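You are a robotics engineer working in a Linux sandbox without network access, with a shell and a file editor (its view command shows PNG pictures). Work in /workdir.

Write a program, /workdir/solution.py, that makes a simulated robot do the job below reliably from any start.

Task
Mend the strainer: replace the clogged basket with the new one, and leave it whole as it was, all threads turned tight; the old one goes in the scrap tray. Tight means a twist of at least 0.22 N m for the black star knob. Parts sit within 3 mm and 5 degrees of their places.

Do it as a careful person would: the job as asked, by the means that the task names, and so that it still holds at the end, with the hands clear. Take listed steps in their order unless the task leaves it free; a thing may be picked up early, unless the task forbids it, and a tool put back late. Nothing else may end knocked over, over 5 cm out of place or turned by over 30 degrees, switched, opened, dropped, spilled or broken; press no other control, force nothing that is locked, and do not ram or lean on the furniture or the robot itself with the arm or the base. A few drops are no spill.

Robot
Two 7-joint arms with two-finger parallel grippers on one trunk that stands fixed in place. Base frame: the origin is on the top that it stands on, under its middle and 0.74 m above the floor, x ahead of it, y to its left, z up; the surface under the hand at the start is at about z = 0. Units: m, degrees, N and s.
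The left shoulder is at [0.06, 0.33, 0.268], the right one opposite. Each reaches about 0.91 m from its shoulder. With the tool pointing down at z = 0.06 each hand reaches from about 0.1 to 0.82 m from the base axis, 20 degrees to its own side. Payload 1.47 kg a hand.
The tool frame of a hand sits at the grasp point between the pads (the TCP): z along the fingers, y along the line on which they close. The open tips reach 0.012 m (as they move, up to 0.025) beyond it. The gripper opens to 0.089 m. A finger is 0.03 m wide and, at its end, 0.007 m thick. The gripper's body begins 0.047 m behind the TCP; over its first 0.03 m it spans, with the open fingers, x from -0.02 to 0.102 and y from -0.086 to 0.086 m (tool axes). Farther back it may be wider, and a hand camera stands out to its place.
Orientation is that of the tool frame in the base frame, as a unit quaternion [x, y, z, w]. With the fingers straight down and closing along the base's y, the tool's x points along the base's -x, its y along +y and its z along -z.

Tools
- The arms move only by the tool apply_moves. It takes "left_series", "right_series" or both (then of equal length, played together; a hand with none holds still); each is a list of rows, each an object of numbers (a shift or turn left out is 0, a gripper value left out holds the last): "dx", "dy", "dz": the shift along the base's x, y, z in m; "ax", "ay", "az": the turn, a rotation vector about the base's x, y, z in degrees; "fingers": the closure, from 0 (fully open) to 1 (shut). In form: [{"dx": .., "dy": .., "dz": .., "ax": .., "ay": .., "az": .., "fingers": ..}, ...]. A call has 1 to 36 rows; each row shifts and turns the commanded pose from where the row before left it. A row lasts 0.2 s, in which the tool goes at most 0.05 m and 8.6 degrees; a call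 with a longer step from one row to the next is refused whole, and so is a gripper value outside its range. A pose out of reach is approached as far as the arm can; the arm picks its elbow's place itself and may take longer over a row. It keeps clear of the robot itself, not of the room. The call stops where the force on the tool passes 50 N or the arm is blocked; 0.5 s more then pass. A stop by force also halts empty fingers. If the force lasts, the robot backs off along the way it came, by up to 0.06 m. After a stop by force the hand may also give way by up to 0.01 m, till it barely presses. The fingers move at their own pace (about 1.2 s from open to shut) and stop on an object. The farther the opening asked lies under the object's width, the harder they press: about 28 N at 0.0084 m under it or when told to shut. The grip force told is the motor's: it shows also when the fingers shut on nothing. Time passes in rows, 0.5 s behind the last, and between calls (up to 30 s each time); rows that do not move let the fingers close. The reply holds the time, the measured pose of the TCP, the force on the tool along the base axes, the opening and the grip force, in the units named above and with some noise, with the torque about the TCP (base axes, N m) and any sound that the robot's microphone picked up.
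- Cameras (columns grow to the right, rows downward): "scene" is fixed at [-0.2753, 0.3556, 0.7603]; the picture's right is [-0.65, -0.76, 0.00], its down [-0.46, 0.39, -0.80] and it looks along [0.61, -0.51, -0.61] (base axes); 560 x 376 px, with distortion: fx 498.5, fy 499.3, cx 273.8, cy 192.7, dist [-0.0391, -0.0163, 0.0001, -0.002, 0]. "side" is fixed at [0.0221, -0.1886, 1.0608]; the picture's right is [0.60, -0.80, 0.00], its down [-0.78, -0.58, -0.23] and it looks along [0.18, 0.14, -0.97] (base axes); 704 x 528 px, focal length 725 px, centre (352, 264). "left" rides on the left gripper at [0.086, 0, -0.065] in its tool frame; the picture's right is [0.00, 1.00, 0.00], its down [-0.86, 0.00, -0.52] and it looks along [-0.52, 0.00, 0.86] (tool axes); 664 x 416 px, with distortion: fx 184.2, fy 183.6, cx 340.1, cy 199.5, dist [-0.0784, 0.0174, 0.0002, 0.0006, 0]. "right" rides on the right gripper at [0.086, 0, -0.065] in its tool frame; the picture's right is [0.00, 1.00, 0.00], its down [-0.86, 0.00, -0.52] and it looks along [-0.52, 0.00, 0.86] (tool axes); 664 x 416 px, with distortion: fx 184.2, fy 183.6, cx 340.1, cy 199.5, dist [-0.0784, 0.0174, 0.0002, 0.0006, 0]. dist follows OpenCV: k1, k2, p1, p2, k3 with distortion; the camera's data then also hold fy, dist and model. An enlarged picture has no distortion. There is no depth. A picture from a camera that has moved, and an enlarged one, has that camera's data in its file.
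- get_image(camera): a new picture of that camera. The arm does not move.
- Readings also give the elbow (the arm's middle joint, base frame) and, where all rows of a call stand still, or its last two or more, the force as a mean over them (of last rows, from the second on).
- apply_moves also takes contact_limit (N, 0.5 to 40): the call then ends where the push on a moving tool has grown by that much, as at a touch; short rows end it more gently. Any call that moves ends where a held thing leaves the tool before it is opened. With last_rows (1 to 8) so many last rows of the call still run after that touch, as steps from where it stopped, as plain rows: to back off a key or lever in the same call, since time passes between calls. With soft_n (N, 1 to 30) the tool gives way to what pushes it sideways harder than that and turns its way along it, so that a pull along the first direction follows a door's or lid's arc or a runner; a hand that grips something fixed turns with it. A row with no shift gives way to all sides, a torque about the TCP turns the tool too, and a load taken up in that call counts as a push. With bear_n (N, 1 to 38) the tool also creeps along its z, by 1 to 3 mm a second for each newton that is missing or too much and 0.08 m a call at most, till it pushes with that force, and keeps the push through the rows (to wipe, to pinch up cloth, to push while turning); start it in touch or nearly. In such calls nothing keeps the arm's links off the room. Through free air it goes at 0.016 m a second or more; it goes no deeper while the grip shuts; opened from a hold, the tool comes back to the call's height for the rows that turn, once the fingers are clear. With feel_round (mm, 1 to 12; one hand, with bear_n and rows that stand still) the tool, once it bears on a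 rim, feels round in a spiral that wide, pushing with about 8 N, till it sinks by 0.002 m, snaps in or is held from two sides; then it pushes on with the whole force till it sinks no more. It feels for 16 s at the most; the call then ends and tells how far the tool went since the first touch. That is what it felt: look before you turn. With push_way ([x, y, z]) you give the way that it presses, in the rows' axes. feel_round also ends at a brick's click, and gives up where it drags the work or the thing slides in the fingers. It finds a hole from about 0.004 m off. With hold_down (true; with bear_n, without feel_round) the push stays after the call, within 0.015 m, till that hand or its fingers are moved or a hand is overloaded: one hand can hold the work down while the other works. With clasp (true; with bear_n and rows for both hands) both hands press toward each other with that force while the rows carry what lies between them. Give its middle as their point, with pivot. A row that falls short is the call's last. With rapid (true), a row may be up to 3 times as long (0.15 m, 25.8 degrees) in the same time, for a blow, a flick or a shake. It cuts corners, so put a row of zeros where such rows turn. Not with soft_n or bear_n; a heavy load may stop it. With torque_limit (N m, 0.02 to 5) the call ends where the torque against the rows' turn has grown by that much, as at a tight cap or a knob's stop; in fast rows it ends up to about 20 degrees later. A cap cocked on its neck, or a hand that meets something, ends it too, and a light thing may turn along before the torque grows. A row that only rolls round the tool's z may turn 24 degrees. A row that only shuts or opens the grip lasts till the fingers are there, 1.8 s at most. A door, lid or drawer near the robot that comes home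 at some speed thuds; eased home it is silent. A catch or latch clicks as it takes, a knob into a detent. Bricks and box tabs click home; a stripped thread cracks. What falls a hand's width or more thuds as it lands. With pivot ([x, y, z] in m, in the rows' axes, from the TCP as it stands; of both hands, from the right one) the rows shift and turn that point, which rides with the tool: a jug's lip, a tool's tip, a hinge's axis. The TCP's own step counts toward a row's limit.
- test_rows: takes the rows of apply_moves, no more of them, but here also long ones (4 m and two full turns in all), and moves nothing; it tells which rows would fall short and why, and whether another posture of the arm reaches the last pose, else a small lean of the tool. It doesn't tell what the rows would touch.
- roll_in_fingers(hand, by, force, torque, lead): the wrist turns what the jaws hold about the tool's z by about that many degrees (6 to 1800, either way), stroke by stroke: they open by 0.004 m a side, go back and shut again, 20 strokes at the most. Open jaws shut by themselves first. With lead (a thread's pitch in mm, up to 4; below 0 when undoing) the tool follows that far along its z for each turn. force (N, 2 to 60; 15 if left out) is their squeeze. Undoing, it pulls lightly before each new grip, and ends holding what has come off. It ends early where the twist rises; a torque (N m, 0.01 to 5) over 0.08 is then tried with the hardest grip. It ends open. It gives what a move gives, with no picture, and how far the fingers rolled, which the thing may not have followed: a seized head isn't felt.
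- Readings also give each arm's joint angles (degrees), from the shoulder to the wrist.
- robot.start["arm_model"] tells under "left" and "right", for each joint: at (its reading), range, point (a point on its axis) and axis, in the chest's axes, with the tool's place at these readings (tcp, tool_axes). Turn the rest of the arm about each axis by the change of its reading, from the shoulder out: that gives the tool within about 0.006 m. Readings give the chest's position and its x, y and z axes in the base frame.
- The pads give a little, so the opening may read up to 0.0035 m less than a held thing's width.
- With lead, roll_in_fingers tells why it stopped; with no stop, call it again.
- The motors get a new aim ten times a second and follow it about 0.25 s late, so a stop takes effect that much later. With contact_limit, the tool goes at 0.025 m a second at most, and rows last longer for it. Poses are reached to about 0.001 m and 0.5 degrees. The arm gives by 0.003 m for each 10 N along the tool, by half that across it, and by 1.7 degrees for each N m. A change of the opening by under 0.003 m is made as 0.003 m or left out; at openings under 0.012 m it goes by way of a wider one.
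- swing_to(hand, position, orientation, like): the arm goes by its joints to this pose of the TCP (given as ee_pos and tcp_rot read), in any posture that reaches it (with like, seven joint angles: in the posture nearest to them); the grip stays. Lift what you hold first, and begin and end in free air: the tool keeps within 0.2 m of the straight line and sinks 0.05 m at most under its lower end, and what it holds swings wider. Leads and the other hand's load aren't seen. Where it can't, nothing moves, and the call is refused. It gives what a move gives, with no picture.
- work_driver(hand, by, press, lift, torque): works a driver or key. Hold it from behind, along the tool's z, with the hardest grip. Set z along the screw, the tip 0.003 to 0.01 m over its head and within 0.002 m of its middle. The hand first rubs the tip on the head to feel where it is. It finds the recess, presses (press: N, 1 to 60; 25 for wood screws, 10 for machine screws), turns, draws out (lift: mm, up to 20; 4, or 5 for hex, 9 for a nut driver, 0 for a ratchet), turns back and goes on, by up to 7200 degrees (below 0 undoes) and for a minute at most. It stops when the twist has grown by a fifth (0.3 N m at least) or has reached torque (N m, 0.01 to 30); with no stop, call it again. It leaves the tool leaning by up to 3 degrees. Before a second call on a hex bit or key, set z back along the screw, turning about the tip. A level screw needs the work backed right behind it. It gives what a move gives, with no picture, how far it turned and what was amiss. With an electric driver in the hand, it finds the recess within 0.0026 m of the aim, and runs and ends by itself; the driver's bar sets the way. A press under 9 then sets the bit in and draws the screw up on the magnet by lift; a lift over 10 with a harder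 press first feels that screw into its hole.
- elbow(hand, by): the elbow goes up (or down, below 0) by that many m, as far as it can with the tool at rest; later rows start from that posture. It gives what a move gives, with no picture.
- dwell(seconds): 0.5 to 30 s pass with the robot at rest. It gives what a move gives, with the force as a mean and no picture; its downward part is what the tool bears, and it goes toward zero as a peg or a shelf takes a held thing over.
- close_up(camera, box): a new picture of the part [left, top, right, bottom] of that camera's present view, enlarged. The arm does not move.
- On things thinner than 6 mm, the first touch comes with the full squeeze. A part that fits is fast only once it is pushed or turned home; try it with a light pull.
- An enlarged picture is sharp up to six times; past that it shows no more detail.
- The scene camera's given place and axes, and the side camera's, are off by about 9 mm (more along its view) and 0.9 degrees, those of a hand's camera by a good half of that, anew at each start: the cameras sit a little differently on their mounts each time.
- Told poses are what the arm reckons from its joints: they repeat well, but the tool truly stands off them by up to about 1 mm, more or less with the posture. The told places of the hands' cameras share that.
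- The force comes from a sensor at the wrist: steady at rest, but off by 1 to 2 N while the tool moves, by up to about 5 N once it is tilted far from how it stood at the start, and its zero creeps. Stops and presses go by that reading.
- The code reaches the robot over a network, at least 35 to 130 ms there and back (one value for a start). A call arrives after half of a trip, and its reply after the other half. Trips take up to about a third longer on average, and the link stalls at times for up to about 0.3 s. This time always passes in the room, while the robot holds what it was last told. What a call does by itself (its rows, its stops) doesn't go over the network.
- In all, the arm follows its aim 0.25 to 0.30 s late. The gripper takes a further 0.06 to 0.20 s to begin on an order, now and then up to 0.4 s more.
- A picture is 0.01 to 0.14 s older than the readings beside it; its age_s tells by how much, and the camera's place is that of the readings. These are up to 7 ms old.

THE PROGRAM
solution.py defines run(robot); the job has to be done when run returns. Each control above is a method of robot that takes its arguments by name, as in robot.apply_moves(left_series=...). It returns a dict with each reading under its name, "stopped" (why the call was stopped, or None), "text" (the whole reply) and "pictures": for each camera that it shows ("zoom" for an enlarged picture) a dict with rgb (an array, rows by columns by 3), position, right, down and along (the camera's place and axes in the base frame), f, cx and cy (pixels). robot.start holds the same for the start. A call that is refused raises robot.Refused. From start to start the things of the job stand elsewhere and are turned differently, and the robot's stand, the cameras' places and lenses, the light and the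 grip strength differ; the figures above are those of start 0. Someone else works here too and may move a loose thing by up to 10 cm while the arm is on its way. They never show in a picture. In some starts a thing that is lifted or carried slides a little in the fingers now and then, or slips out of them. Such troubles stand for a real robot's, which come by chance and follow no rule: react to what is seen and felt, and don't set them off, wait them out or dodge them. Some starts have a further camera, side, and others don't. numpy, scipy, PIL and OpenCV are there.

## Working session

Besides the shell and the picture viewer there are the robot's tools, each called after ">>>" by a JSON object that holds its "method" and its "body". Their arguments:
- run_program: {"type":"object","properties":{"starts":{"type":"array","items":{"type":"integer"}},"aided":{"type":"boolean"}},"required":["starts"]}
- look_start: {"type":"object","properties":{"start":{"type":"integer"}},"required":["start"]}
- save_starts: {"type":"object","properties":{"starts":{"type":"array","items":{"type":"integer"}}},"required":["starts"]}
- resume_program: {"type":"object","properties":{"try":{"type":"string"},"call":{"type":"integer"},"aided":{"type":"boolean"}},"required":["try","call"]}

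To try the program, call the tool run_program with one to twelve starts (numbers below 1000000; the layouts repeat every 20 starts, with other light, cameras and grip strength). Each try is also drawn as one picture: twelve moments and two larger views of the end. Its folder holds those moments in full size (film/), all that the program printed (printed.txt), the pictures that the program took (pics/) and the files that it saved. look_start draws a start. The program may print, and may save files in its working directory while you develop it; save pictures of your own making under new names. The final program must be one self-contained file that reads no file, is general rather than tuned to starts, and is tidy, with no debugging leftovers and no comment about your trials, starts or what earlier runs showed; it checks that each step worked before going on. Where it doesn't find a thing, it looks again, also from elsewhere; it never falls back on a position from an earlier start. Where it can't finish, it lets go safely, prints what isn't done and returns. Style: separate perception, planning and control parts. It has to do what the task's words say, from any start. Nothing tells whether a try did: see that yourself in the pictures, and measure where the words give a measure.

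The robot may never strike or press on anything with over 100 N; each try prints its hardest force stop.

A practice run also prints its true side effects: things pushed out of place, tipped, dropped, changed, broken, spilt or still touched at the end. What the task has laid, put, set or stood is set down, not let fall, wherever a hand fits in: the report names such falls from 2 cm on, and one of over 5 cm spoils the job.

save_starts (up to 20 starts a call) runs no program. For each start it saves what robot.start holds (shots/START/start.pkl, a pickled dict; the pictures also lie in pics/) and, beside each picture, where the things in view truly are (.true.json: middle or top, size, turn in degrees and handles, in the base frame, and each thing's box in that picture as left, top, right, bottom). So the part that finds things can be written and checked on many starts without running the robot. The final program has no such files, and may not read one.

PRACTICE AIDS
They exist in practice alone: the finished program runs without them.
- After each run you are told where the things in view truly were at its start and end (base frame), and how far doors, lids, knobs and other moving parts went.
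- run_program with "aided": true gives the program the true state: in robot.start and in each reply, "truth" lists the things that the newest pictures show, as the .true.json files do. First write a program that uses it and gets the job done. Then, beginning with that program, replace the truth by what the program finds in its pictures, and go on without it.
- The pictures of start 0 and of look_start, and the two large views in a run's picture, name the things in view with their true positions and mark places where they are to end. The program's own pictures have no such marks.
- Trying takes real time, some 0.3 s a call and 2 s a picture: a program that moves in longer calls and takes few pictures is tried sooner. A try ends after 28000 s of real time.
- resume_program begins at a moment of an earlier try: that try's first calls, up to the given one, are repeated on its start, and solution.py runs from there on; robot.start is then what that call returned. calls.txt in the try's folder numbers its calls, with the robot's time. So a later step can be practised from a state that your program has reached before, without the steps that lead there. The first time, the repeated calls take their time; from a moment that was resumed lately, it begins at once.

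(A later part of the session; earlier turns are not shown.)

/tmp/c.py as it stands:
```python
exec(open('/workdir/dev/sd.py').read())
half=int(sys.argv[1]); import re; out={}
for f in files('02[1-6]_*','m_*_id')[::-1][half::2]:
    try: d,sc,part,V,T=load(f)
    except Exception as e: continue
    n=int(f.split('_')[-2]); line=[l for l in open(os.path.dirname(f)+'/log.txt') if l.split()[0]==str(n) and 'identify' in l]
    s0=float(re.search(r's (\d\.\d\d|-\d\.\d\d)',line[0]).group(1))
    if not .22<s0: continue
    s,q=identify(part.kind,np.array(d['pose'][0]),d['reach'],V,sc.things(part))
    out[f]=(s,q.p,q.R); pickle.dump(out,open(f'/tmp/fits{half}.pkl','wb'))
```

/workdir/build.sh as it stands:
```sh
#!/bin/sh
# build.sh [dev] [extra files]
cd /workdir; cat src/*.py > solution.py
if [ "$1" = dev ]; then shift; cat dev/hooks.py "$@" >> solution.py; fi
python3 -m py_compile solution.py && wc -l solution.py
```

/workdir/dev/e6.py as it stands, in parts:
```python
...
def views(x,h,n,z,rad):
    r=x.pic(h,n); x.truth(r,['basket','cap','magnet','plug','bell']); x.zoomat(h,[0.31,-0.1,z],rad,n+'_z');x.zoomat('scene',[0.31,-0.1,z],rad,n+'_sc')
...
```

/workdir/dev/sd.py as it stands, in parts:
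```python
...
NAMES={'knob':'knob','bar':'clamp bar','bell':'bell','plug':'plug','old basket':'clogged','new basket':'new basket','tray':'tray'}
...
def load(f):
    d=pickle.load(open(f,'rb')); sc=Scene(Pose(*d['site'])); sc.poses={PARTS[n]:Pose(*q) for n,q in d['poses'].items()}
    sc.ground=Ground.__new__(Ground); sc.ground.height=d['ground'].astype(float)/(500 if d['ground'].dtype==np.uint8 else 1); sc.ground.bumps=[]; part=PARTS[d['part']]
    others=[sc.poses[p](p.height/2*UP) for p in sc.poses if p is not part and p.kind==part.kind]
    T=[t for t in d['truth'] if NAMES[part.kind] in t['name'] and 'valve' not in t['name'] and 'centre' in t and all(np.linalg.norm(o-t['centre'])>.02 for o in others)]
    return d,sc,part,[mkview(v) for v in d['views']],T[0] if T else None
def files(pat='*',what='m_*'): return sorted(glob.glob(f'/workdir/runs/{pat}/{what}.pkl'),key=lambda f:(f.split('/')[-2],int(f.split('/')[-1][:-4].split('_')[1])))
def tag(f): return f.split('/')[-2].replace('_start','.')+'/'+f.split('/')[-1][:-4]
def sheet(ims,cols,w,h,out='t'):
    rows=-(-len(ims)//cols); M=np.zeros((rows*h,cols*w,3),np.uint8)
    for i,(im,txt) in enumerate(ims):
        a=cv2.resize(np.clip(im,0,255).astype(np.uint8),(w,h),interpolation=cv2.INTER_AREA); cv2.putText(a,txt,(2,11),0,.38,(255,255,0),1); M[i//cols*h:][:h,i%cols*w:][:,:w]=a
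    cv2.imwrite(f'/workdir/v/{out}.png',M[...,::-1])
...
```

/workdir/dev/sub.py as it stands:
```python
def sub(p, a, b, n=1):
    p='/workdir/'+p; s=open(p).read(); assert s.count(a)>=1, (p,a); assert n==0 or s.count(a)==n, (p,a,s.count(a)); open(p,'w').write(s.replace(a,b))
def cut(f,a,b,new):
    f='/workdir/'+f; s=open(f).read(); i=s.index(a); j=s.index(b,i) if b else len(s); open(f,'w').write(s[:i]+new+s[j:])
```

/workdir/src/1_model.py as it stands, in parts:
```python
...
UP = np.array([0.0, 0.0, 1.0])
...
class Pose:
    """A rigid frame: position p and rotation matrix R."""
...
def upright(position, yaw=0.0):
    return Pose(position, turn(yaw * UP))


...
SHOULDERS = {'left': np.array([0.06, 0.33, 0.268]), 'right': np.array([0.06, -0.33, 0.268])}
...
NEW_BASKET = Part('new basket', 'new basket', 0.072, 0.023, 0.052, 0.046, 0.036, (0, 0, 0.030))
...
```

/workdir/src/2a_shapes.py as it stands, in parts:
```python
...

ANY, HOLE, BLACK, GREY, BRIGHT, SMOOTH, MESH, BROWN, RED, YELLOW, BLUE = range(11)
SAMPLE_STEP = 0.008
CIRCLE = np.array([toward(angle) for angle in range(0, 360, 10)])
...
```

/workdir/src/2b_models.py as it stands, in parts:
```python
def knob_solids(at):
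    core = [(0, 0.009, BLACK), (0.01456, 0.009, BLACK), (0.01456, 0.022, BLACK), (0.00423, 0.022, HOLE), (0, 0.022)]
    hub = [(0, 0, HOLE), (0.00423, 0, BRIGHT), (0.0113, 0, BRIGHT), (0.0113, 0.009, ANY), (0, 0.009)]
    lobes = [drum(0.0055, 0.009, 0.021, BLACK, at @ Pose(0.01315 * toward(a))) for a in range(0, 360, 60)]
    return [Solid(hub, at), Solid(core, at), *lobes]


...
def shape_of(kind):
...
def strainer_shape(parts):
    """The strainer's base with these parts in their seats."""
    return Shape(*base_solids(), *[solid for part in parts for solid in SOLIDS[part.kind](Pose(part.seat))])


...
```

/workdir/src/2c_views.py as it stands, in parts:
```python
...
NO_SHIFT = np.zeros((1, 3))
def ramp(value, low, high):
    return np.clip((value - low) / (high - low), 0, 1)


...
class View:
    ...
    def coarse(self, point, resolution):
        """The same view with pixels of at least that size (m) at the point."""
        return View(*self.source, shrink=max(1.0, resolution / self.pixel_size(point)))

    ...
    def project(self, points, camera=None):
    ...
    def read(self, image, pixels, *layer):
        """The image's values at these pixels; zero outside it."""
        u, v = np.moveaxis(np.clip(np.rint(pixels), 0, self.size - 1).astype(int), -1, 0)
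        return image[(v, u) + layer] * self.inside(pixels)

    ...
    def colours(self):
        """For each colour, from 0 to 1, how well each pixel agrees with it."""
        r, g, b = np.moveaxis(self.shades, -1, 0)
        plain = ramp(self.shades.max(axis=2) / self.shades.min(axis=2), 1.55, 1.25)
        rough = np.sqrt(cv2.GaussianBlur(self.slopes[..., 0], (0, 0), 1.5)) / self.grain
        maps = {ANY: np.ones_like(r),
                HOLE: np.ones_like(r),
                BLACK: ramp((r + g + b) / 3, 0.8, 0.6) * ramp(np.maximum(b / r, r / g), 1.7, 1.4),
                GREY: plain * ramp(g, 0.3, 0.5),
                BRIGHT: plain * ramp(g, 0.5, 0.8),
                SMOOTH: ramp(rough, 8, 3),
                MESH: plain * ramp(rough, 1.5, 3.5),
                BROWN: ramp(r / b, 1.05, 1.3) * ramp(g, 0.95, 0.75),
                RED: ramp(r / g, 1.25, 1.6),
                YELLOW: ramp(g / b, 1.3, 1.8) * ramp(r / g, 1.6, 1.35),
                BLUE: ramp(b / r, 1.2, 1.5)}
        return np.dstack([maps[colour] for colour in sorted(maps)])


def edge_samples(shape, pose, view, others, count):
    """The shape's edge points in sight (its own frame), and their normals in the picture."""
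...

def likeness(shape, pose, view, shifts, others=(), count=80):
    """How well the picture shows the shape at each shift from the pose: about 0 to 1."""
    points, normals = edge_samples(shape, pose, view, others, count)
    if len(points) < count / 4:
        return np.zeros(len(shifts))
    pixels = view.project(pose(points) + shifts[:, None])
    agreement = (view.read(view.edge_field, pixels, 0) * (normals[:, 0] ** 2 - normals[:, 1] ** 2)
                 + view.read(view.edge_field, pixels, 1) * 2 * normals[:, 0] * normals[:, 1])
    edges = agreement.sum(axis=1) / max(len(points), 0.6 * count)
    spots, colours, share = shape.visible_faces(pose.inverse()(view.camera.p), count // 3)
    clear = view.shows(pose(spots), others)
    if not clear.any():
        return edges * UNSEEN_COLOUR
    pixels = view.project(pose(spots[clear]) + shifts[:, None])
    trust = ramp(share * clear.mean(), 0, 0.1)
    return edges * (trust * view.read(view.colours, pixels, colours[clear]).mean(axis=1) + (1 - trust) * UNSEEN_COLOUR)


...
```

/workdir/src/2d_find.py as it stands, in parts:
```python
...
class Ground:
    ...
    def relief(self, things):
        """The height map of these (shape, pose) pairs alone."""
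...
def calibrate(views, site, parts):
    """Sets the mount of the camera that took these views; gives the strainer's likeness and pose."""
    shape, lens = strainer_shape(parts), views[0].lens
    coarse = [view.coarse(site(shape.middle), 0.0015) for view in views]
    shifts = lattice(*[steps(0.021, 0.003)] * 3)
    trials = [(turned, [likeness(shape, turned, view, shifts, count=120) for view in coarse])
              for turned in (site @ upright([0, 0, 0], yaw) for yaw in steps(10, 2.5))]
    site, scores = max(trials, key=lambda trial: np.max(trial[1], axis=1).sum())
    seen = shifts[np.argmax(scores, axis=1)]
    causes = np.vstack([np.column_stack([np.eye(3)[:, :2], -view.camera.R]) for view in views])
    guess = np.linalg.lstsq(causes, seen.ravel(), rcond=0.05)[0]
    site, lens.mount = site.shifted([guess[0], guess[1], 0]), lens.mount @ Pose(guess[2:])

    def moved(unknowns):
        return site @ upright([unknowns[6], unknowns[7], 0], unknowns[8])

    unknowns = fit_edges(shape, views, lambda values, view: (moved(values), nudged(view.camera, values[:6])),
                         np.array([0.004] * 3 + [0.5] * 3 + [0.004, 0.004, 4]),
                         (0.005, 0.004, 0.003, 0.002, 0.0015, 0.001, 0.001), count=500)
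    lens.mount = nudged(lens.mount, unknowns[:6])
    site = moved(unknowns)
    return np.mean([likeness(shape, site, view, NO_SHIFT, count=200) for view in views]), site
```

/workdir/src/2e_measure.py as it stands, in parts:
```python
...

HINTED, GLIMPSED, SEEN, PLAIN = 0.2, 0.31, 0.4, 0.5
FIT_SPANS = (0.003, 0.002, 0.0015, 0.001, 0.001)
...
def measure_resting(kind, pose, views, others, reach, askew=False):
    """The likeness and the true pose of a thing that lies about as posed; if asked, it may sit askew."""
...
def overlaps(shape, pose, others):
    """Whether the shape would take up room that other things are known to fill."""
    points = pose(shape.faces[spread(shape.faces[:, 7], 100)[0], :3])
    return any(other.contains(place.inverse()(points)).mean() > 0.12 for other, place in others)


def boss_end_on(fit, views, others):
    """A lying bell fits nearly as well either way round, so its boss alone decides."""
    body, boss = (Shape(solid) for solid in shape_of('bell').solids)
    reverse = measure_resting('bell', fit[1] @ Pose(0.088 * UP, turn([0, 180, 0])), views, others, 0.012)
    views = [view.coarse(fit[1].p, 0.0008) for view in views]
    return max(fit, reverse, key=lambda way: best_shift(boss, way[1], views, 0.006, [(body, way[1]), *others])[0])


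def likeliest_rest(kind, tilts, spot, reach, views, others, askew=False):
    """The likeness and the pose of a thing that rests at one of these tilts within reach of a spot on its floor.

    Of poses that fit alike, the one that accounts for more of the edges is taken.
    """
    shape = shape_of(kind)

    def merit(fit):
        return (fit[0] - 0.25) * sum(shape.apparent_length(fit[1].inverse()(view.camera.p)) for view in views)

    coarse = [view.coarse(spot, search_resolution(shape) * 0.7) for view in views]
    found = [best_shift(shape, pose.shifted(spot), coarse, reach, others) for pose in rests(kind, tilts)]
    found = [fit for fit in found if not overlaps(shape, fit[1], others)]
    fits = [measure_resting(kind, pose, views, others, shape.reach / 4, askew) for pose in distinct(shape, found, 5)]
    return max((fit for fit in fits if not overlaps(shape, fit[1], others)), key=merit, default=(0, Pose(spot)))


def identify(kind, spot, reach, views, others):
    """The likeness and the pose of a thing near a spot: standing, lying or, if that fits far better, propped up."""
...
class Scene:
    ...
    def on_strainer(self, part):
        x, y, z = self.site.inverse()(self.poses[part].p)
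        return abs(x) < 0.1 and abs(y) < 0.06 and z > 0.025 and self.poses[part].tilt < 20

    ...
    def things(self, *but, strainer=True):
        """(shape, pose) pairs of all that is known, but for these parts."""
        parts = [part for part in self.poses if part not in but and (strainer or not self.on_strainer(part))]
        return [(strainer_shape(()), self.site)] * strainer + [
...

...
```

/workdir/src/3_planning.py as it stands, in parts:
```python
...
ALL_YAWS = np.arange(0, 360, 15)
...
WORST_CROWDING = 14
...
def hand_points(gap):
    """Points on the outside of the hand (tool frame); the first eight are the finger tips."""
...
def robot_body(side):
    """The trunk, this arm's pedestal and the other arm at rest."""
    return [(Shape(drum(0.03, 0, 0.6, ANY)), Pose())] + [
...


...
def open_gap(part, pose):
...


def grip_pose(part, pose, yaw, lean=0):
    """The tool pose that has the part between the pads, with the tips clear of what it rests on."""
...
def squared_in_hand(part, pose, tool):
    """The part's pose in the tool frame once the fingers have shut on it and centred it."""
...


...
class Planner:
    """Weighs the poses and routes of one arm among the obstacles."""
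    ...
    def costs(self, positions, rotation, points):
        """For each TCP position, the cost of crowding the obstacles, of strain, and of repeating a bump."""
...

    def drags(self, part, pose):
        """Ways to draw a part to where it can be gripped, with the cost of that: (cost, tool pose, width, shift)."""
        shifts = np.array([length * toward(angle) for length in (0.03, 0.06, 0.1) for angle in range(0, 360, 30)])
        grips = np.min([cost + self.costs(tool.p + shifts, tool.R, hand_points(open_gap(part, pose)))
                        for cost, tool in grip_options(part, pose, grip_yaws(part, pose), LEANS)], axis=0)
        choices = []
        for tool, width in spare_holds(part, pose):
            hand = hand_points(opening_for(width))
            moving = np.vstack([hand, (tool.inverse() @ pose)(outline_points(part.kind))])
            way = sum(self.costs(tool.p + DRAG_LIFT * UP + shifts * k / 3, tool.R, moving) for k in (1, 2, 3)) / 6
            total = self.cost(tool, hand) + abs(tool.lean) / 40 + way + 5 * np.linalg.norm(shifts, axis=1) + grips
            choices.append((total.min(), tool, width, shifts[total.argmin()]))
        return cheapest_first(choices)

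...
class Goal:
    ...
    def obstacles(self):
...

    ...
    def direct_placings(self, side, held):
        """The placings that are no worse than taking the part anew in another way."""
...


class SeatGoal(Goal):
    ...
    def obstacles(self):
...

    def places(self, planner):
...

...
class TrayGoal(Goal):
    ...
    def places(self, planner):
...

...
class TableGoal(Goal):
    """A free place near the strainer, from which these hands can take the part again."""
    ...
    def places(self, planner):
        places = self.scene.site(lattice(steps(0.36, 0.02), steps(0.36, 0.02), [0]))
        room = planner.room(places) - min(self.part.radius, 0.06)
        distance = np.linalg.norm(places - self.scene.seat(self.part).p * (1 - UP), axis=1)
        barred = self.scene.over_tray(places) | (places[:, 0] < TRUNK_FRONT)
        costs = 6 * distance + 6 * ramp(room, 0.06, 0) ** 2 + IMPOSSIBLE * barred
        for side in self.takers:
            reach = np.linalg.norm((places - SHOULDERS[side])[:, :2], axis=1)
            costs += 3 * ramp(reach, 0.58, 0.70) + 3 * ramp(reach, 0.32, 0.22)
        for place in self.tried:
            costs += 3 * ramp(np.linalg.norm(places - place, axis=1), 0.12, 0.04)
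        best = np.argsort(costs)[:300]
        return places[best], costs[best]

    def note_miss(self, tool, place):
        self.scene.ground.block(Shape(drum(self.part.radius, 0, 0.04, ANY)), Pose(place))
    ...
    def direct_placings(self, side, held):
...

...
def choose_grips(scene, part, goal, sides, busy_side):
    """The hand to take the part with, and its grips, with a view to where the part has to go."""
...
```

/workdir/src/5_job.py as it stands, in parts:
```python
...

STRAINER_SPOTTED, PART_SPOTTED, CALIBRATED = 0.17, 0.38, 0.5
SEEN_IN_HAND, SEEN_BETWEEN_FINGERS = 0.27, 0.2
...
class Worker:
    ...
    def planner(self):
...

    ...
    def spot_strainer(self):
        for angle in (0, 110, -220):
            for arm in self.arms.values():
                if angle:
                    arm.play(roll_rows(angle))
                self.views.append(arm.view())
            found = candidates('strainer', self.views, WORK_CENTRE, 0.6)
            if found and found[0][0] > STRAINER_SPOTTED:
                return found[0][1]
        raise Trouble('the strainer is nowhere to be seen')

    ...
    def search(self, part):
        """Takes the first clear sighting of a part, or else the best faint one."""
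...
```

View /workdir/v/t.png

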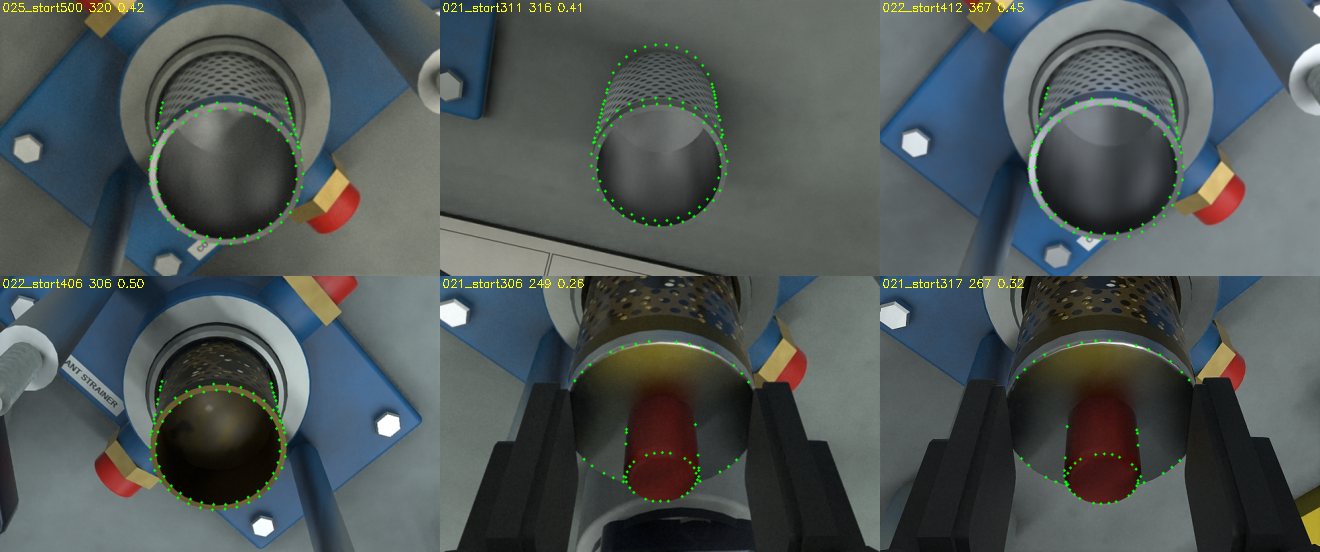

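```bash
cd /workdir; cat > /tmp/a.py <<'E'
import glob,re,numpy as np
R=[]
for f in sorted(glob.glob('runs/0[12][0-9]_*/log.txt')):
    t=open(f).read(); c=re.findall(r'cand strainer \S+ (\[.*\])',t); m=re.search(r'calib (\d\.\d\d) \[(.*?)\]',t)
    if not c or not m: continue
    p=np.array(m.group(2).split(),float)[:2]; L=eval(c[-1]); 
    R.append((L[0][0]-max([s for s,q,_ in L if np.linalg.norm(q-p)>.021],default=0),f[5:17],len(c),[(s,int(np.linalg.norm(q-p)*1000)) for s,q,_ in L]))
for r in sorted(R)[:14]: print(r[1:])
print(len(R),'err max',sorted(r[3][0][1] for r in R)[-10:])
E
python3 /tmp/a.py; cat dev/surv.py
```

```text
('021_start305', 1, [(0.19, 12), (0.15, 24), (0.08, 29)])
('023_start513', 1, [(0.2, 7), (0.19, 17), (0.14, 27)])
('024_start513', 1, [(0.2, 7), (0.19, 16), (0.14, 27)])
('026_start543', 1, [(0.21, 5), (0.16, 20), (0.14, 21)])
('021_start306', 1, [(0.25, 5), (0.17, 25), (0.11, 16)])
('022_start306', 1, [(0.25, 5), (0.17, 25), (0.11, 16)])
('023_start506', 1, [(0.22, 7), (0.19, 13), (0.14, 25)])
('024_start506', 1, [(0.22, 7), (0.19, 13), (0.14, 24)])
('022_start406', 1, [(0.26, 11), (0.23, 13), (0.18, 24)])
('017_start204', 1, [(0.18, 16), (0.14, 17), (0.09, 23)])
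('026_start546', 1, [(0.24, 11), (0.23, 16), (0.15, 21)])
('017_start200', 1, [(0.24, 10), (0.18, 19), (0.14, 23)])
('026_start554', 1, [(0.21, 11), (0.2, 18), (0.11, 32)])
('025_start529', 1, [(0.22, 7), (0.12, 32), (0.11, 13)])
90 err max [12, 12, 12, 12, 12, 12, 13, 13, 13, 16]
from eng import *
SURV=sorted(glob.glob('/workdir/runs/011_*'))
def sview(p,lens):
    A=Rotation.from_matrix(np.c_[p['right'],p['down'],p['along']]).as_matrix()
    R=A@np.array([[0,1,0],[-0.8558,0,-0.5173],[-0.5173,0,0.8558]]); R=Rotation.from_matrix(R).as_matrix()
    return View(p,lens,Pose(p['position']-R@[0.086,0,-0.065],R),0.089)
def survey(d):
    D=pickle.load(open(d+'/D.pkl','rb')); L={'left':Lens(),'right':Lens()}
    V={k:sview(p,L['left' if 'left' in k else 'right']) for k,p in D.items() if 'left' in k or 'right' in k}
    b=tr(D,'bar'); return D,L,V,upright([*b['centre'][:2],0],b['yaw'])
```

```bash
cd /workdir; for i in $(seq 56); do pgrep -f /tmp/c.py >/dev/null || break; sleep 10; done; pgrep -f /tmp/c.py; cat /tmp/c0.txt /tmp/c1.txt; python3 -c "
import pickle
print([len(pickle.load(open(f'/tmp/fits{i}.pkl','rb'))) for i in (0,1)])"
```

```text
10619
10620
10622
10623
[156, 140]
```

```bash
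cd /workdir; for i in $(seq 30); do pgrep -f 'python3 /tmp/c.py' >/dev/null || break; sleep 10; done; cat > /tmp/d.py <<'E'
exec(open('/workdir/dev/sd.py').read())
F={**pickle.load(open('/tmp/fits0.pkl','rb')),**pickle.load(open('/tmp/fits1.pkl','rb'))}
rows=[]
for f,(s,p,R) in sorted(F.items()):
    if s<.28: continue
    d,sc,part,V,T=load(f); q=Pose(p,R); sh=shape_of(part.kind); others=sc.things(part)
    TT=[t for t in d['truth'] if (NAMES[part.kind] in t['name'] or 'basket' in part.kind and 'basket' in t['name']) and 'valve' not in t['name'] and 'centre' in t]
    e=min([np.linalg.norm(q(part.height/2*UP)-t['centre']) for t in TT],default=1)
    W=[];M=[]
    for v in V:
        v=v.coarse(q.p,.0005); pts,n=edge_samples(sh,q,v,others,300)
        if len(pts)<75: continue
        px=v.project(q(pts)); D=np.c_[n[:,0]**2-n[:,1]**2,2*n[:,0]*n[:,1]]
        a=v.read(v.edge_field,px,0)*D[:,0]+v.read(v.edge_field,px,1)*D[:,1]
        w=np.maximum(D@CIRCLE[::3,:2].T,0)
        W.append((a@w/(w.sum(0)+1)).min()); M.append(a.mean())
    rows.append((e<.025,part.kind,s,np.mean(M),np.mean(W),min(W),round(q.tilt),tag(f),round(e*1000)))
pickle.dump(rows,open('/tmp/rows.pkl','wb'))
for ok in (True,False):
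    print(ok,sum(r[0]==ok for r in rows))
    L=sorted((r for r in rows if r[0]==ok),key=lambda r:r[4] if ok else -r[2])[:28]
    for r in L: print('  ',r[1],'s %.2f edges %.2f weak %.2f %.2f'%r[2:6],r[6:])
E
OMP_NUM_THREADS=1 timeout 270 python3 /tmp/d.py
```

```text
True 190
   new basket s 0.54 edges 0.54 weak -0.11 -0.38 (88, '024.531/m_358_id', 1)
   knob s 0.30 edges 0.34 weak 0.07 -0.05 (91, '023.511/m_1162_id', 1)
   knob s 0.31 edges 0.37 weak 0.07 -0.20 (91, '023.511/m_1243_id', 1)
   knob s 0.32 edges 0.36 weak 0.09 -0.02 (90, '023.511/m_834_id', 1)
   knob s 0.31 edges 0.37 weak 0.11 0.03 (91, '023.511/m_909_id', 1)
   knob s 0.32 edges 0.37 weak 0.12 0.11 (89, '023.511/m_1476_id', 1)
   knob s 0.31 edges 0.37 weak 0.12 0.11 (89, '023.511/m_643_id', 1)
   knob s 0.30 edges 0.33 weak 0.12 0.11 (89, '023.511/m_1389_id', 1)
   knob s 0.30 edges 0.34 weak 0.12 0.03 (88, '023.511/m_1409_id', 1)
   knob s 0.33 edges 0.38 weak 0.13 0.09 (91, '023.511/m_1329_id', 1)
   knob s 0.33 edges 0.38 weak 0.13 0.11 (90, '023.511/m_989_id', 1)
   bell s 0.28 edges 0.28 weak 0.13 0.11 (91, '024.500/m_477_id', 11)
   knob s 0.33 edges 0.37 weak 0.14 0.12 (89, '023.511/m_1053_id', 1)
   knob s 0.31 edges 0.37 weak 0.15 0.12 (91, '023.511/m_742_id', 1)
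   knob s 0.31 edges 0.37 weak 0.16 0.11 (89, '023.511/m_804_id', 2)
   knob s 0.34 edges 0.38 weak 0.16 0.15 (89, '023.511/m_884_id', 1)
   knob s 0.29 edges 0.32 weak 0.17 0.17 (88, '023.511/m_1137_id', 2)
   bell s 0.46 edges 0.37 weak 0.18 0.17 (91, '023.504/m_289_id', 1)
   knob s 0.29 edges 0.34 weak 0.18 0.12 (90, '023.511/m_578_id', 1)
   knob s 0.33 edges 0.38 weak 0.18 0.18 (90, '023.511/m_1223_id', 2)
   knob s 0.33 edges 0.37 weak 0.19 0.14 (89, '023.511/m_559_id', 2)
   knob s 0.33 edges 0.38 weak 0.19 0.13 (89, '023.511/m_964_id', 1)
   knob s 0.36 edges 0.41 weak 0.20 0.15 (90, '023.511/m_1071_id', 1)
   knob s 0.34 edges 0.38 weak 0.20 0.08 (88, '023.511/m_666_id', 1)
   bell s 0.49 edges 0.37 weak 0.20 0.20 (90, '023.504/m_311_id', 1)
   new basket s 0.41 edges 0.47 weak 0.21 0.18 (91, '023.506/m_530_id', 1)
   new basket s 0.43 edges 0.45 weak 0.21 0.06 (89, '024.500/m_375_id', 1)
   knob s 0.30 edges 0.36 weak 0.24 0.11 (90, '023.511/m_1499_id', 1)
False 21
   knob s 0.55 edges 0.64 weak -0.71 -0.75 (89, '023.501/m_993_id', 189)
   knob s 0.51 edges 0.52 weak -0.37 -0.41 (53, '023.505/m_408_id', 502)
   knob s 0.47 edges 0.53 weak -0.51 -0.52 (89, '023.511/m_1115_id', 213)
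   knob s 0.45 edges 0.59 weak -0.46 -0.52 (89, '023.511/m_862_id', 220)
   knob s 0.42 edges 0.43 weak -0.08 -0.10 (85, '026.549/m_172_id', 591)
   knob s 0.42 edges 0.60 weak -0.45 -0.52 (89, '023.511/m_1453_id', 223)
   bell s 0.41 edges 0.20 weak -0.01 -0.05 (95, '023.505/m_574_id', 741)
   plug s 0.39 edges 0.48 weak 0.41 0.39 (180, '023.506/m_1168_id', 92)
   knob s 0.38 edges 0.56 weak -0.46 -0.50 (90, '023.511/m_771_id', 219)
   bell s 0.35 edges 0.20 weak -0.00 -0.02 (92, '023.505/m_743_id', 743)
   knob s 0.35 edges 0.52 weak -0.49 -0.54 (91, '023.511/m_694_id', 219)
   bell s 0.35 edges 0.16 weak -0.10 -0.15 (94, '023.505/m_677_id', 949)
   knob s 0.33 edges 0.58 weak -0.58 -0.64 (89, '023.518/m_963_id', 469)
   knob s 0.32 edges 0.36 weak -0.47 -0.62 (55, '023.501/m_626_id', 172)
   knob s 0.32 edges 0.39 weak -0.59 -0.62 (89, '023.511/m_634_id', 126)
   knob s 0.29 edges 0.31 weak -0.42 -0.54 (59, '023.501/m_606_id', 179)
   knob s 0.29 edges 0.60 weak -0.67 -0.70 (90, '023.518/m_1091_id', 451)
   bell s 0.29 edges 0.38 weak -0.06 -0.14 (91, '024.502/m_331_id', 111)
   knob s 0.28 edges 0.36 weak -0.11 -0.16 (85, '023.505/m_335_id', 564)
   knob s 0.28 edges 0.37 weak -0.35 -0.38 (92, '023.501/m_1091_id', 31)
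   knob s 0.28 edges 0.40 weak -0.44 -0.50 (94, '023.505/m_346_id', 152)
```

```bash
cd /workdir; cat > /tmp/ed.py <<'E'
exec(open('/workdir/dev/sub.py').read())
sub('src/2c_views.py','''def likeness(shape, pose, view, shifts, others=(), count=80):
    """How well the picture shows the shape at each shift from the pose: about 0 to 1."""
    points, normals = edge_samples(shape, pose, view, others, count)
    if len(points) < count / 4:
        return np.zeros(len(shifts))
    pixels = view.project(pose(points) + shifts[:, None])
    agreement = (view.read(view.edge_field, pixels, 0) * (normals[:, 0] ** 2 - normals[:, 1] ** 2)
                 + view.read(view.edge_field, pixels, 1) * 2 * normals[:, 0] * normals[:, 1])
    edges = agreement.sum(axis=1) / max(len(points), 0.6 * count)
''','''def edge_agreement(shape, pose, view, shifts, others, count):
    """How well the picture agrees with each edge point at each shift, and the points' doubled directions."""
    points, normals = edge_samples(shape, pose, view, others, count)
    directions = np.column_stack([normals[:, 0] ** 2 - normals[:, 1] ** 2, 2 * normals[:, 0] * normals[:, 1]])
    pixels = view.project(pose(points) + shifts[:, None])
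    return sum(view.read(view.edge_field, pixels, k) * directions[:, k] for k in (0, 1)), directions


def likeness(shape, pose, view, shifts, others=(), count=80):
    """How well the picture shows the shape at each shift from the pose: about 0 to 1."""
    agreement, directions = edge_agreement(shape, pose, view, shifts, others, count)
    if len(directions) < count / 4:
        return np.zeros(len(shifts))
    edges = agreement.sum(axis=1) / max(len(directions), 0.6 * count)
''')
sub('src/2e_measure.py','''def boss_end_on(''','''def outlined(shape, pose, views, others):
    """Whether the shape's edges show in every direction; a straight rim mimics them in one alone."""
    weakest = []
    for view in views:
        agreement, directions = edge_agreement(shape, pose, view.coarse(pose.p, 0.0005), NO_SHIFT, others, 300)
        weights = np.maximum(directions @ CIRCLE[::3, :2].T, 0)
        weakest.append((agreement[0] @ weights / (weights.sum(axis=0) + 1)).min())
    return np.mean(weakest) > 0.02


def boss_end_on(''')
sub('src/2e_measure.py','''    return max((fit for fit in fits if not overlaps(shape, fit[1], others)), key=merit, default=(0, Pose(spot)))
''','''    fits = [fit for fit in fits if outlined(shape, fit[1], views, others) and not overlaps(shape, fit[1], others)]
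    return max(fits, key=merit, default=(0, Pose(spot)))
''')
sub('src/2a_shapes.py','ANY, HOLE, BLACK, GREY, BRIGHT, SMOOTH, MESH, BROWN, RED, YELLOW, BLUE = range(11)','ANY, HOLE, BLACK, SHEEN, GREY, BRIGHT, SMOOTH, MESH, BROWN, RED, YELLOW, BLUE = range(12)')
sub('src/2b_models.py','(0.01456, 0.022, BLACK), (0.00423','(0.01456, 0.022, SHEEN), (0.00423')
sub('src/2c_views.py','''        maps = {ANY''','''        black = ramp((r + g + b) / 3, 0.8, 0.6) * ramp(np.maximum(b / r, r / g), 1.7, 1.4)
        maps = {ANY''')
sub('src/2c_views.py','''                BLACK: ramp((r + g + b) / 3, 0.8, 0.6) * ramp(np.maximum(b / r, r / g), 1.7, 1.4),
''','''                BLACK: black,
                SHEEN: np.maximum(black, 0.75 * plain),
''')
sub('src/5_job.py','''        for angle in (0, 110, -220):
''','''        for angle, share in ((0, 1), (110, 0.85), (-220, 0.5)):
''')
sub('src/5_job.py','found[0][0] > STRAINER_SPOTTED','found[0][0] > share * STRAINER_SPOTTED')
sub('src/5_job.py','CALIBRATED = 0.17, 0.38, 0.5','CALIBRATED = 0.17, 0.38, 0.45')
sub('src/2d_find.py','''    shape, lens = strainer_shape(parts), views[0].lens
''','''    shape, lens = strainer_shape(parts), views[0].lens
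    lens.mount = Pose()
''')
sub('src/2d_find.py','lens.mount @ Pose(guess[2:])','Pose(guess[2:])')
E
python3 /tmp/ed.py; cat > /tmp/a.py <<'E'
exec(open('/workdir/dev/sd.py').read())
for f in files('02[56]_*','m_*_rest'):
    d,sc,part,V,T=load(f); others=sc.things(part)
    if part.kind!='knob' or not T: continue
    s,q=measure_resting('knob',sc.poses[part],V,others,.012); print(tag(f),round(s,2),round(np.linalg.norm(q(.011*UP)-T['centre'])*1000))
ims=[]
for r,n in (('026_start549',162),('026_start549',172),('023_start511',1453),('023_start511',1162),('023_start511',1243),('023_start505',408),('023_start505',574),('023_start501',993),('024_start531',358)):
    d,sc,part,V,T=load(f'runs/{r}/m_{n}_id.pkl'); others=sc.things(part)
    s,q=identify(part.kind,np.array(d['pose'][0]),d['reach'],V,others); print(r,n,round(s,2),q(part.height/2*UP),round(q.tilt),T and (T['centre'],T['tilt']))
    if n in (1162,1243,358):
      for v in V[:2]:
        im=v.rgb.copy(); p,_=edge_samples(shape_of(part.kind),q,v,others,150)
        for u in v.project(q(p)): cv2.circle(im,tuple(int(c) for c in u),1,(0,255,0),-1)
        ims.append((im,f'{r} {n} {s:.2f}'))
sheet(ims,3,440,276)
E
OMP_NUM_THREADS=1 timeout 300 python3 /tmp/a.py
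```

```text
025.526/m_412_rest 0.55 1
026.549/m_144_rest 0.54 1
026.554/m_501_rest 0.04 72
026.558/m_173_rest 0.61 1
026.558/m_557_rest 0.62 2
026.558/m_563_rest 0.57 1
026.558/m_607_rest 0.58 1
026.558/m_612_rest 0.53 1
026_start549 162 0.47 [0.331 0.02  0.011] 0 ([0.33, 0.02, 0.011], 0)
026_start549 172 0 [0.563 0.545 0.011] 0 ([0.33, 0.02, 0.011], 0)
023_start511 1453 0 [ 0.158 -0.027  0.015] 0 ([0.158, 0.269, 0.016], 90)
023_start511 1162 0.3 [0.158 0.27  0.017] 91 ([0.158, 0.269, 0.016], 90)
023_start511 1243 0.31 [0.158 0.27  0.017] 91 ([0.158, 0.269, 0.016], 90)
023_start505 408 0 [ 0.456 -0.417  0.011] 0 ([0.679, 0.299, 0.016], 90)
023_start505 574 0.41 [0.196 0.649 0.035] 93 ([0.227, 0.616, -0.704], 90)
023_start501 993 0 [ 0.278 -0.4    0.011] 0 ([0.305, -0.224, 0.021], 0)
024_start531 358 0.33 [0.88  0.231 0.023] 90 ([0.885, 0.234, 0.023], 90)
```

View /workdir/v/t.png

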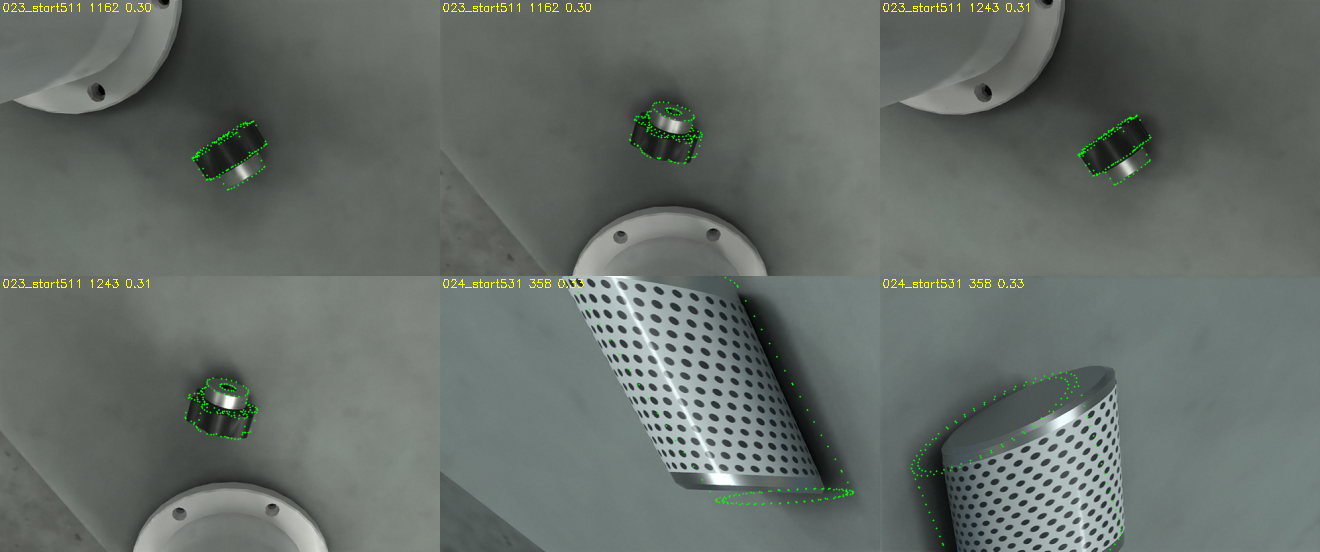

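```bash
cd /workdir; sed -i 's/^HINTED, GLIMPSED, SEEN, PLAIN = 0.2, 0.31/HINTED, GLIMPSED, SEEN, PLAIN = 0.2, 0.27/' src/2e_measure.py; for d in runs/02[1256]_*; do n=$(grep -c 'fetch new basket' $d/log.txt); m=$(grep -c 'fetch clogged' $d/log.txt); [ $((n+m)) -gt 2 ] && echo -n "$(echo $d | cut -c6-8,14-):$m/$n "; done; echo; cat > /tmp/a.py <<'E'
exec(open('/workdir/dev/sd.py').read())
f=files('026_start541')[0]; print(f)
d,sc,part,V,T=load(f)
print({p.name:q.p for p,q in sc.poses.items()})
def sim(sc,part,goal,busy):
    for k in range(8):
        side,ch=choose_grips(sc,part,goal,[goal.sides[0]] if sc.on_strainer(part) else list(SHOULDERS),busy); busy=side
        c,tool=ch[0]; held=squared_in_hand(part,sc.poses[part],tool); sc.holds[part].append(tool)
        pl=goal.direct_placings(side,held)
        print(' take',side,round(c,1),sc.poses[part].p,round(tool.yaw),round(tool.lean),'direct' if pl else '')
        if pl: return
        t0=time.time(); pl=TableGoal(sc,part,goal.sides,goal.stopovers).direct_placings(side,held); c,tool=pl[0]; w=tool@held; sc.poses[part]=upright(w.p,w.yaw); goal.stopovers.append(w.p); sc.holds[part].append(tool)
        print('   put',round(c,1),w.p,round(tool.yaw),f'{time.time()-t0:.1f}s')
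sc.poses[NEW_BASKET]=upright([.151,-.197,0]); sim(sc,NEW_BASKET,SeatGoal(sc,NEW_BASKET,'left'),'right')
E
OMP_NUM_THREADS=1 timeout 300 python3 /tmp/a.py; cat > /tmp/ed.py <<'E'
exec(open('/workdir/dev/sub.py').read())
sub('src/3_planning.py','''        best = np.argsort(costs)[:300]
        return places[best], costs[best]
''','''        best = np.argsort(costs)[:300]
        others = [Planner(self.scene.ground, self.obstacles(), side) for side in self.takers if side != planner.side]
        return places[best], costs[best] + sum(other.access(self.part, places[best]) for other in others)
''')
sub('src/3_planning.py','''    def drags(self, part, pose):''','''    def access(self, part, places):
        """The cost of gripping the part from straight above, if it stood at each of the places."""
        tools, hand = [grip_pose(part, Pose(), yaw) for yaw in ALL_YAWS[::2]], hand_points(open_gap(part, Pose()))
        return np.min([self.costs(places + tool.p, tool.R, hand) for tool in tools], axis=0).clip(0, WORST_CROWDING)

    def drags(self, part, pose):''')
E
python3 /tmp/ed.py; OMP_NUM_THREADS=1 timeout 300 python3 /tmp/a.py | tail -n +3
```

```text
021t306:14/0 021t307:1/2 021t309:1/2 021t311:1/2 021t312:2/2 021t313:2/1 021t317:2/1 022t401:1/2 022t403:2/2 022t406:2/1 022t412:2/2 022t414:2/1 025t521:2/2 025t524:2/1 025t529:1/2 025t533:2/1 025t537:2/1 026t541:2/6 026t543:2/3 026t547:1/2 026t549:1/3 026t552:2/2 026t554:2/1 026t555:2/1 
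/workdir/runs/026_start541/m_254_rest.pkl
{'clogged basket': array([ 0.259, -0.15 ,  0.03 ]), 'magnet plug': array([ 0.259, -0.15 ,  0.088]), 'bell cover': array([ 0.139, -0.09 ,  0.   ]), 'clamp bar': array([0.32, 0.15, 0.  ]), 'first knob': array([0.279, 0.031, 0.   ]), 'second knob': array([0.198, 0.031, 0.   ]), 'scrap tray': array([ 0.283, -0.497,  0.   ]), 'new basket': array([ 0.15 , -0.198,  0.   ])}
 take right 6.2 [ 0.151 -0.197  0.   ] -75 30 
   put 3.0 [0.24 0.11 0.  ] 135 0.1s
 take left 3.6 [0.24 0.11 0.  ] -45 0 direct
 take right 6.2 [ 0.151 -0.197  0.   ] -75 30 
   put 3.5 [0.24 0.11 0.  ] 135 0.1s
 take left 3.6 [0.24 0.11 0.  ] -45 0 direct
```

```bash
cd /workdir; sed -i 's/^sc.poses\[NEW_BASKET\]=upright/sc.poses[PLUG]=upright([.24,.11,0]); sc.poses[OLD_BASKET]=upright([.29,-.5,.004]); sc.poses[NEW_BASKET]=upright/' /tmp/a.py; cat >> /tmp/a.py <<'E'
im=cv2.applyColorMap((np.minimum(sc.ground.height/.28,1)*255).astype(np.uint8),cv2.COLORMAP_JET); im[sc.ground.height==0]=200; im[sc.ground.relief(sc.things()+robot_body('left')[:2]+robot_body('right')[2:])>0]=0
cv2.imwrite('v/t.png',cv2.resize(im[::-1,::-1],None,fx=2,fy=2,interpolation=0))
E
OMP_NUM_THREADS=1 timeout 300 python3 /tmp/a.py | tail -n +3; echo old; sed 's#^f=files#Planner.access=lambda *a: 0\nf=files#' /tmp/a.py > /tmp/a2.py; OMP_NUM_THREADS=1 timeout 300 python3 /tmp/a2.py | tail -n +3
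```

```text
 take right 4.3 [ 0.151 -0.197  0.   ] -90 30 
   put 4.1 [ 0.299 -0.31   0.   ] 120 0.1s
 take left 3.3 [ 0.299 -0.31   0.   ] -75 0 direct
old
 take right 4.3 [ 0.151 -0.197  0.   ] -90 30 
   put 3.1 [ 0.119 -0.189  0.   ] -90 0.1s
 take right 6.8 [ 0.119 -0.189  0.   ] -90 30 
   put 3.5 [ 0.259 -0.31   0.   ] 135 0.1s
 take right 8.6 [ 0.259 -0.31   0.   ] 135 30 
   put 4.1 [0.38 0.21 0.  ] -45 0.1s
 take left 2.8 [0.38 0.21 0.  ] -45 0 direct
```

View /workdir/v/t.png

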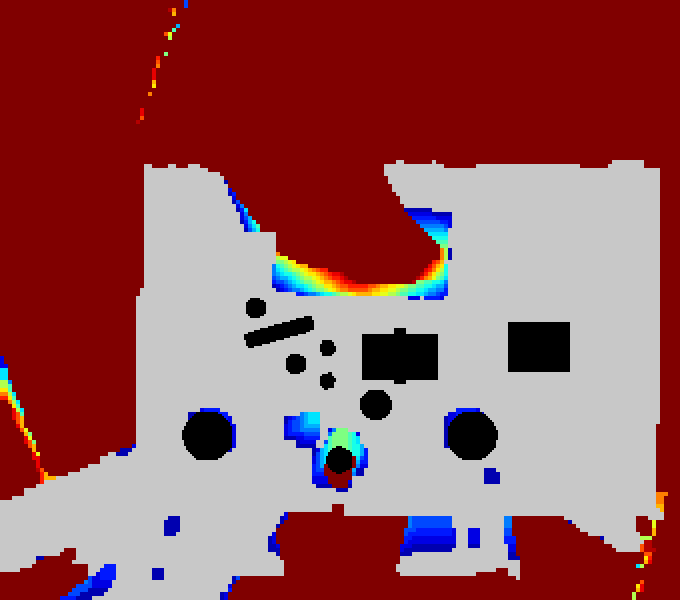

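```bash
cd /workdir; ./build.sh dev; awk 'length>120' solution.py | head -3 | cut -c1-60; awk 'length>120' src/*.py | wc -l
```

```text
2263 solution.py
_NAMES = {'knob': 'knob', 'bar': 'clamp bar', 'bell': 'bell'
            ex = [l for l in r['text'].split('\n') if any(w 
    _pickle.dump(dict(kind=kind, pose=(pose.p, pose.R), view
0
```

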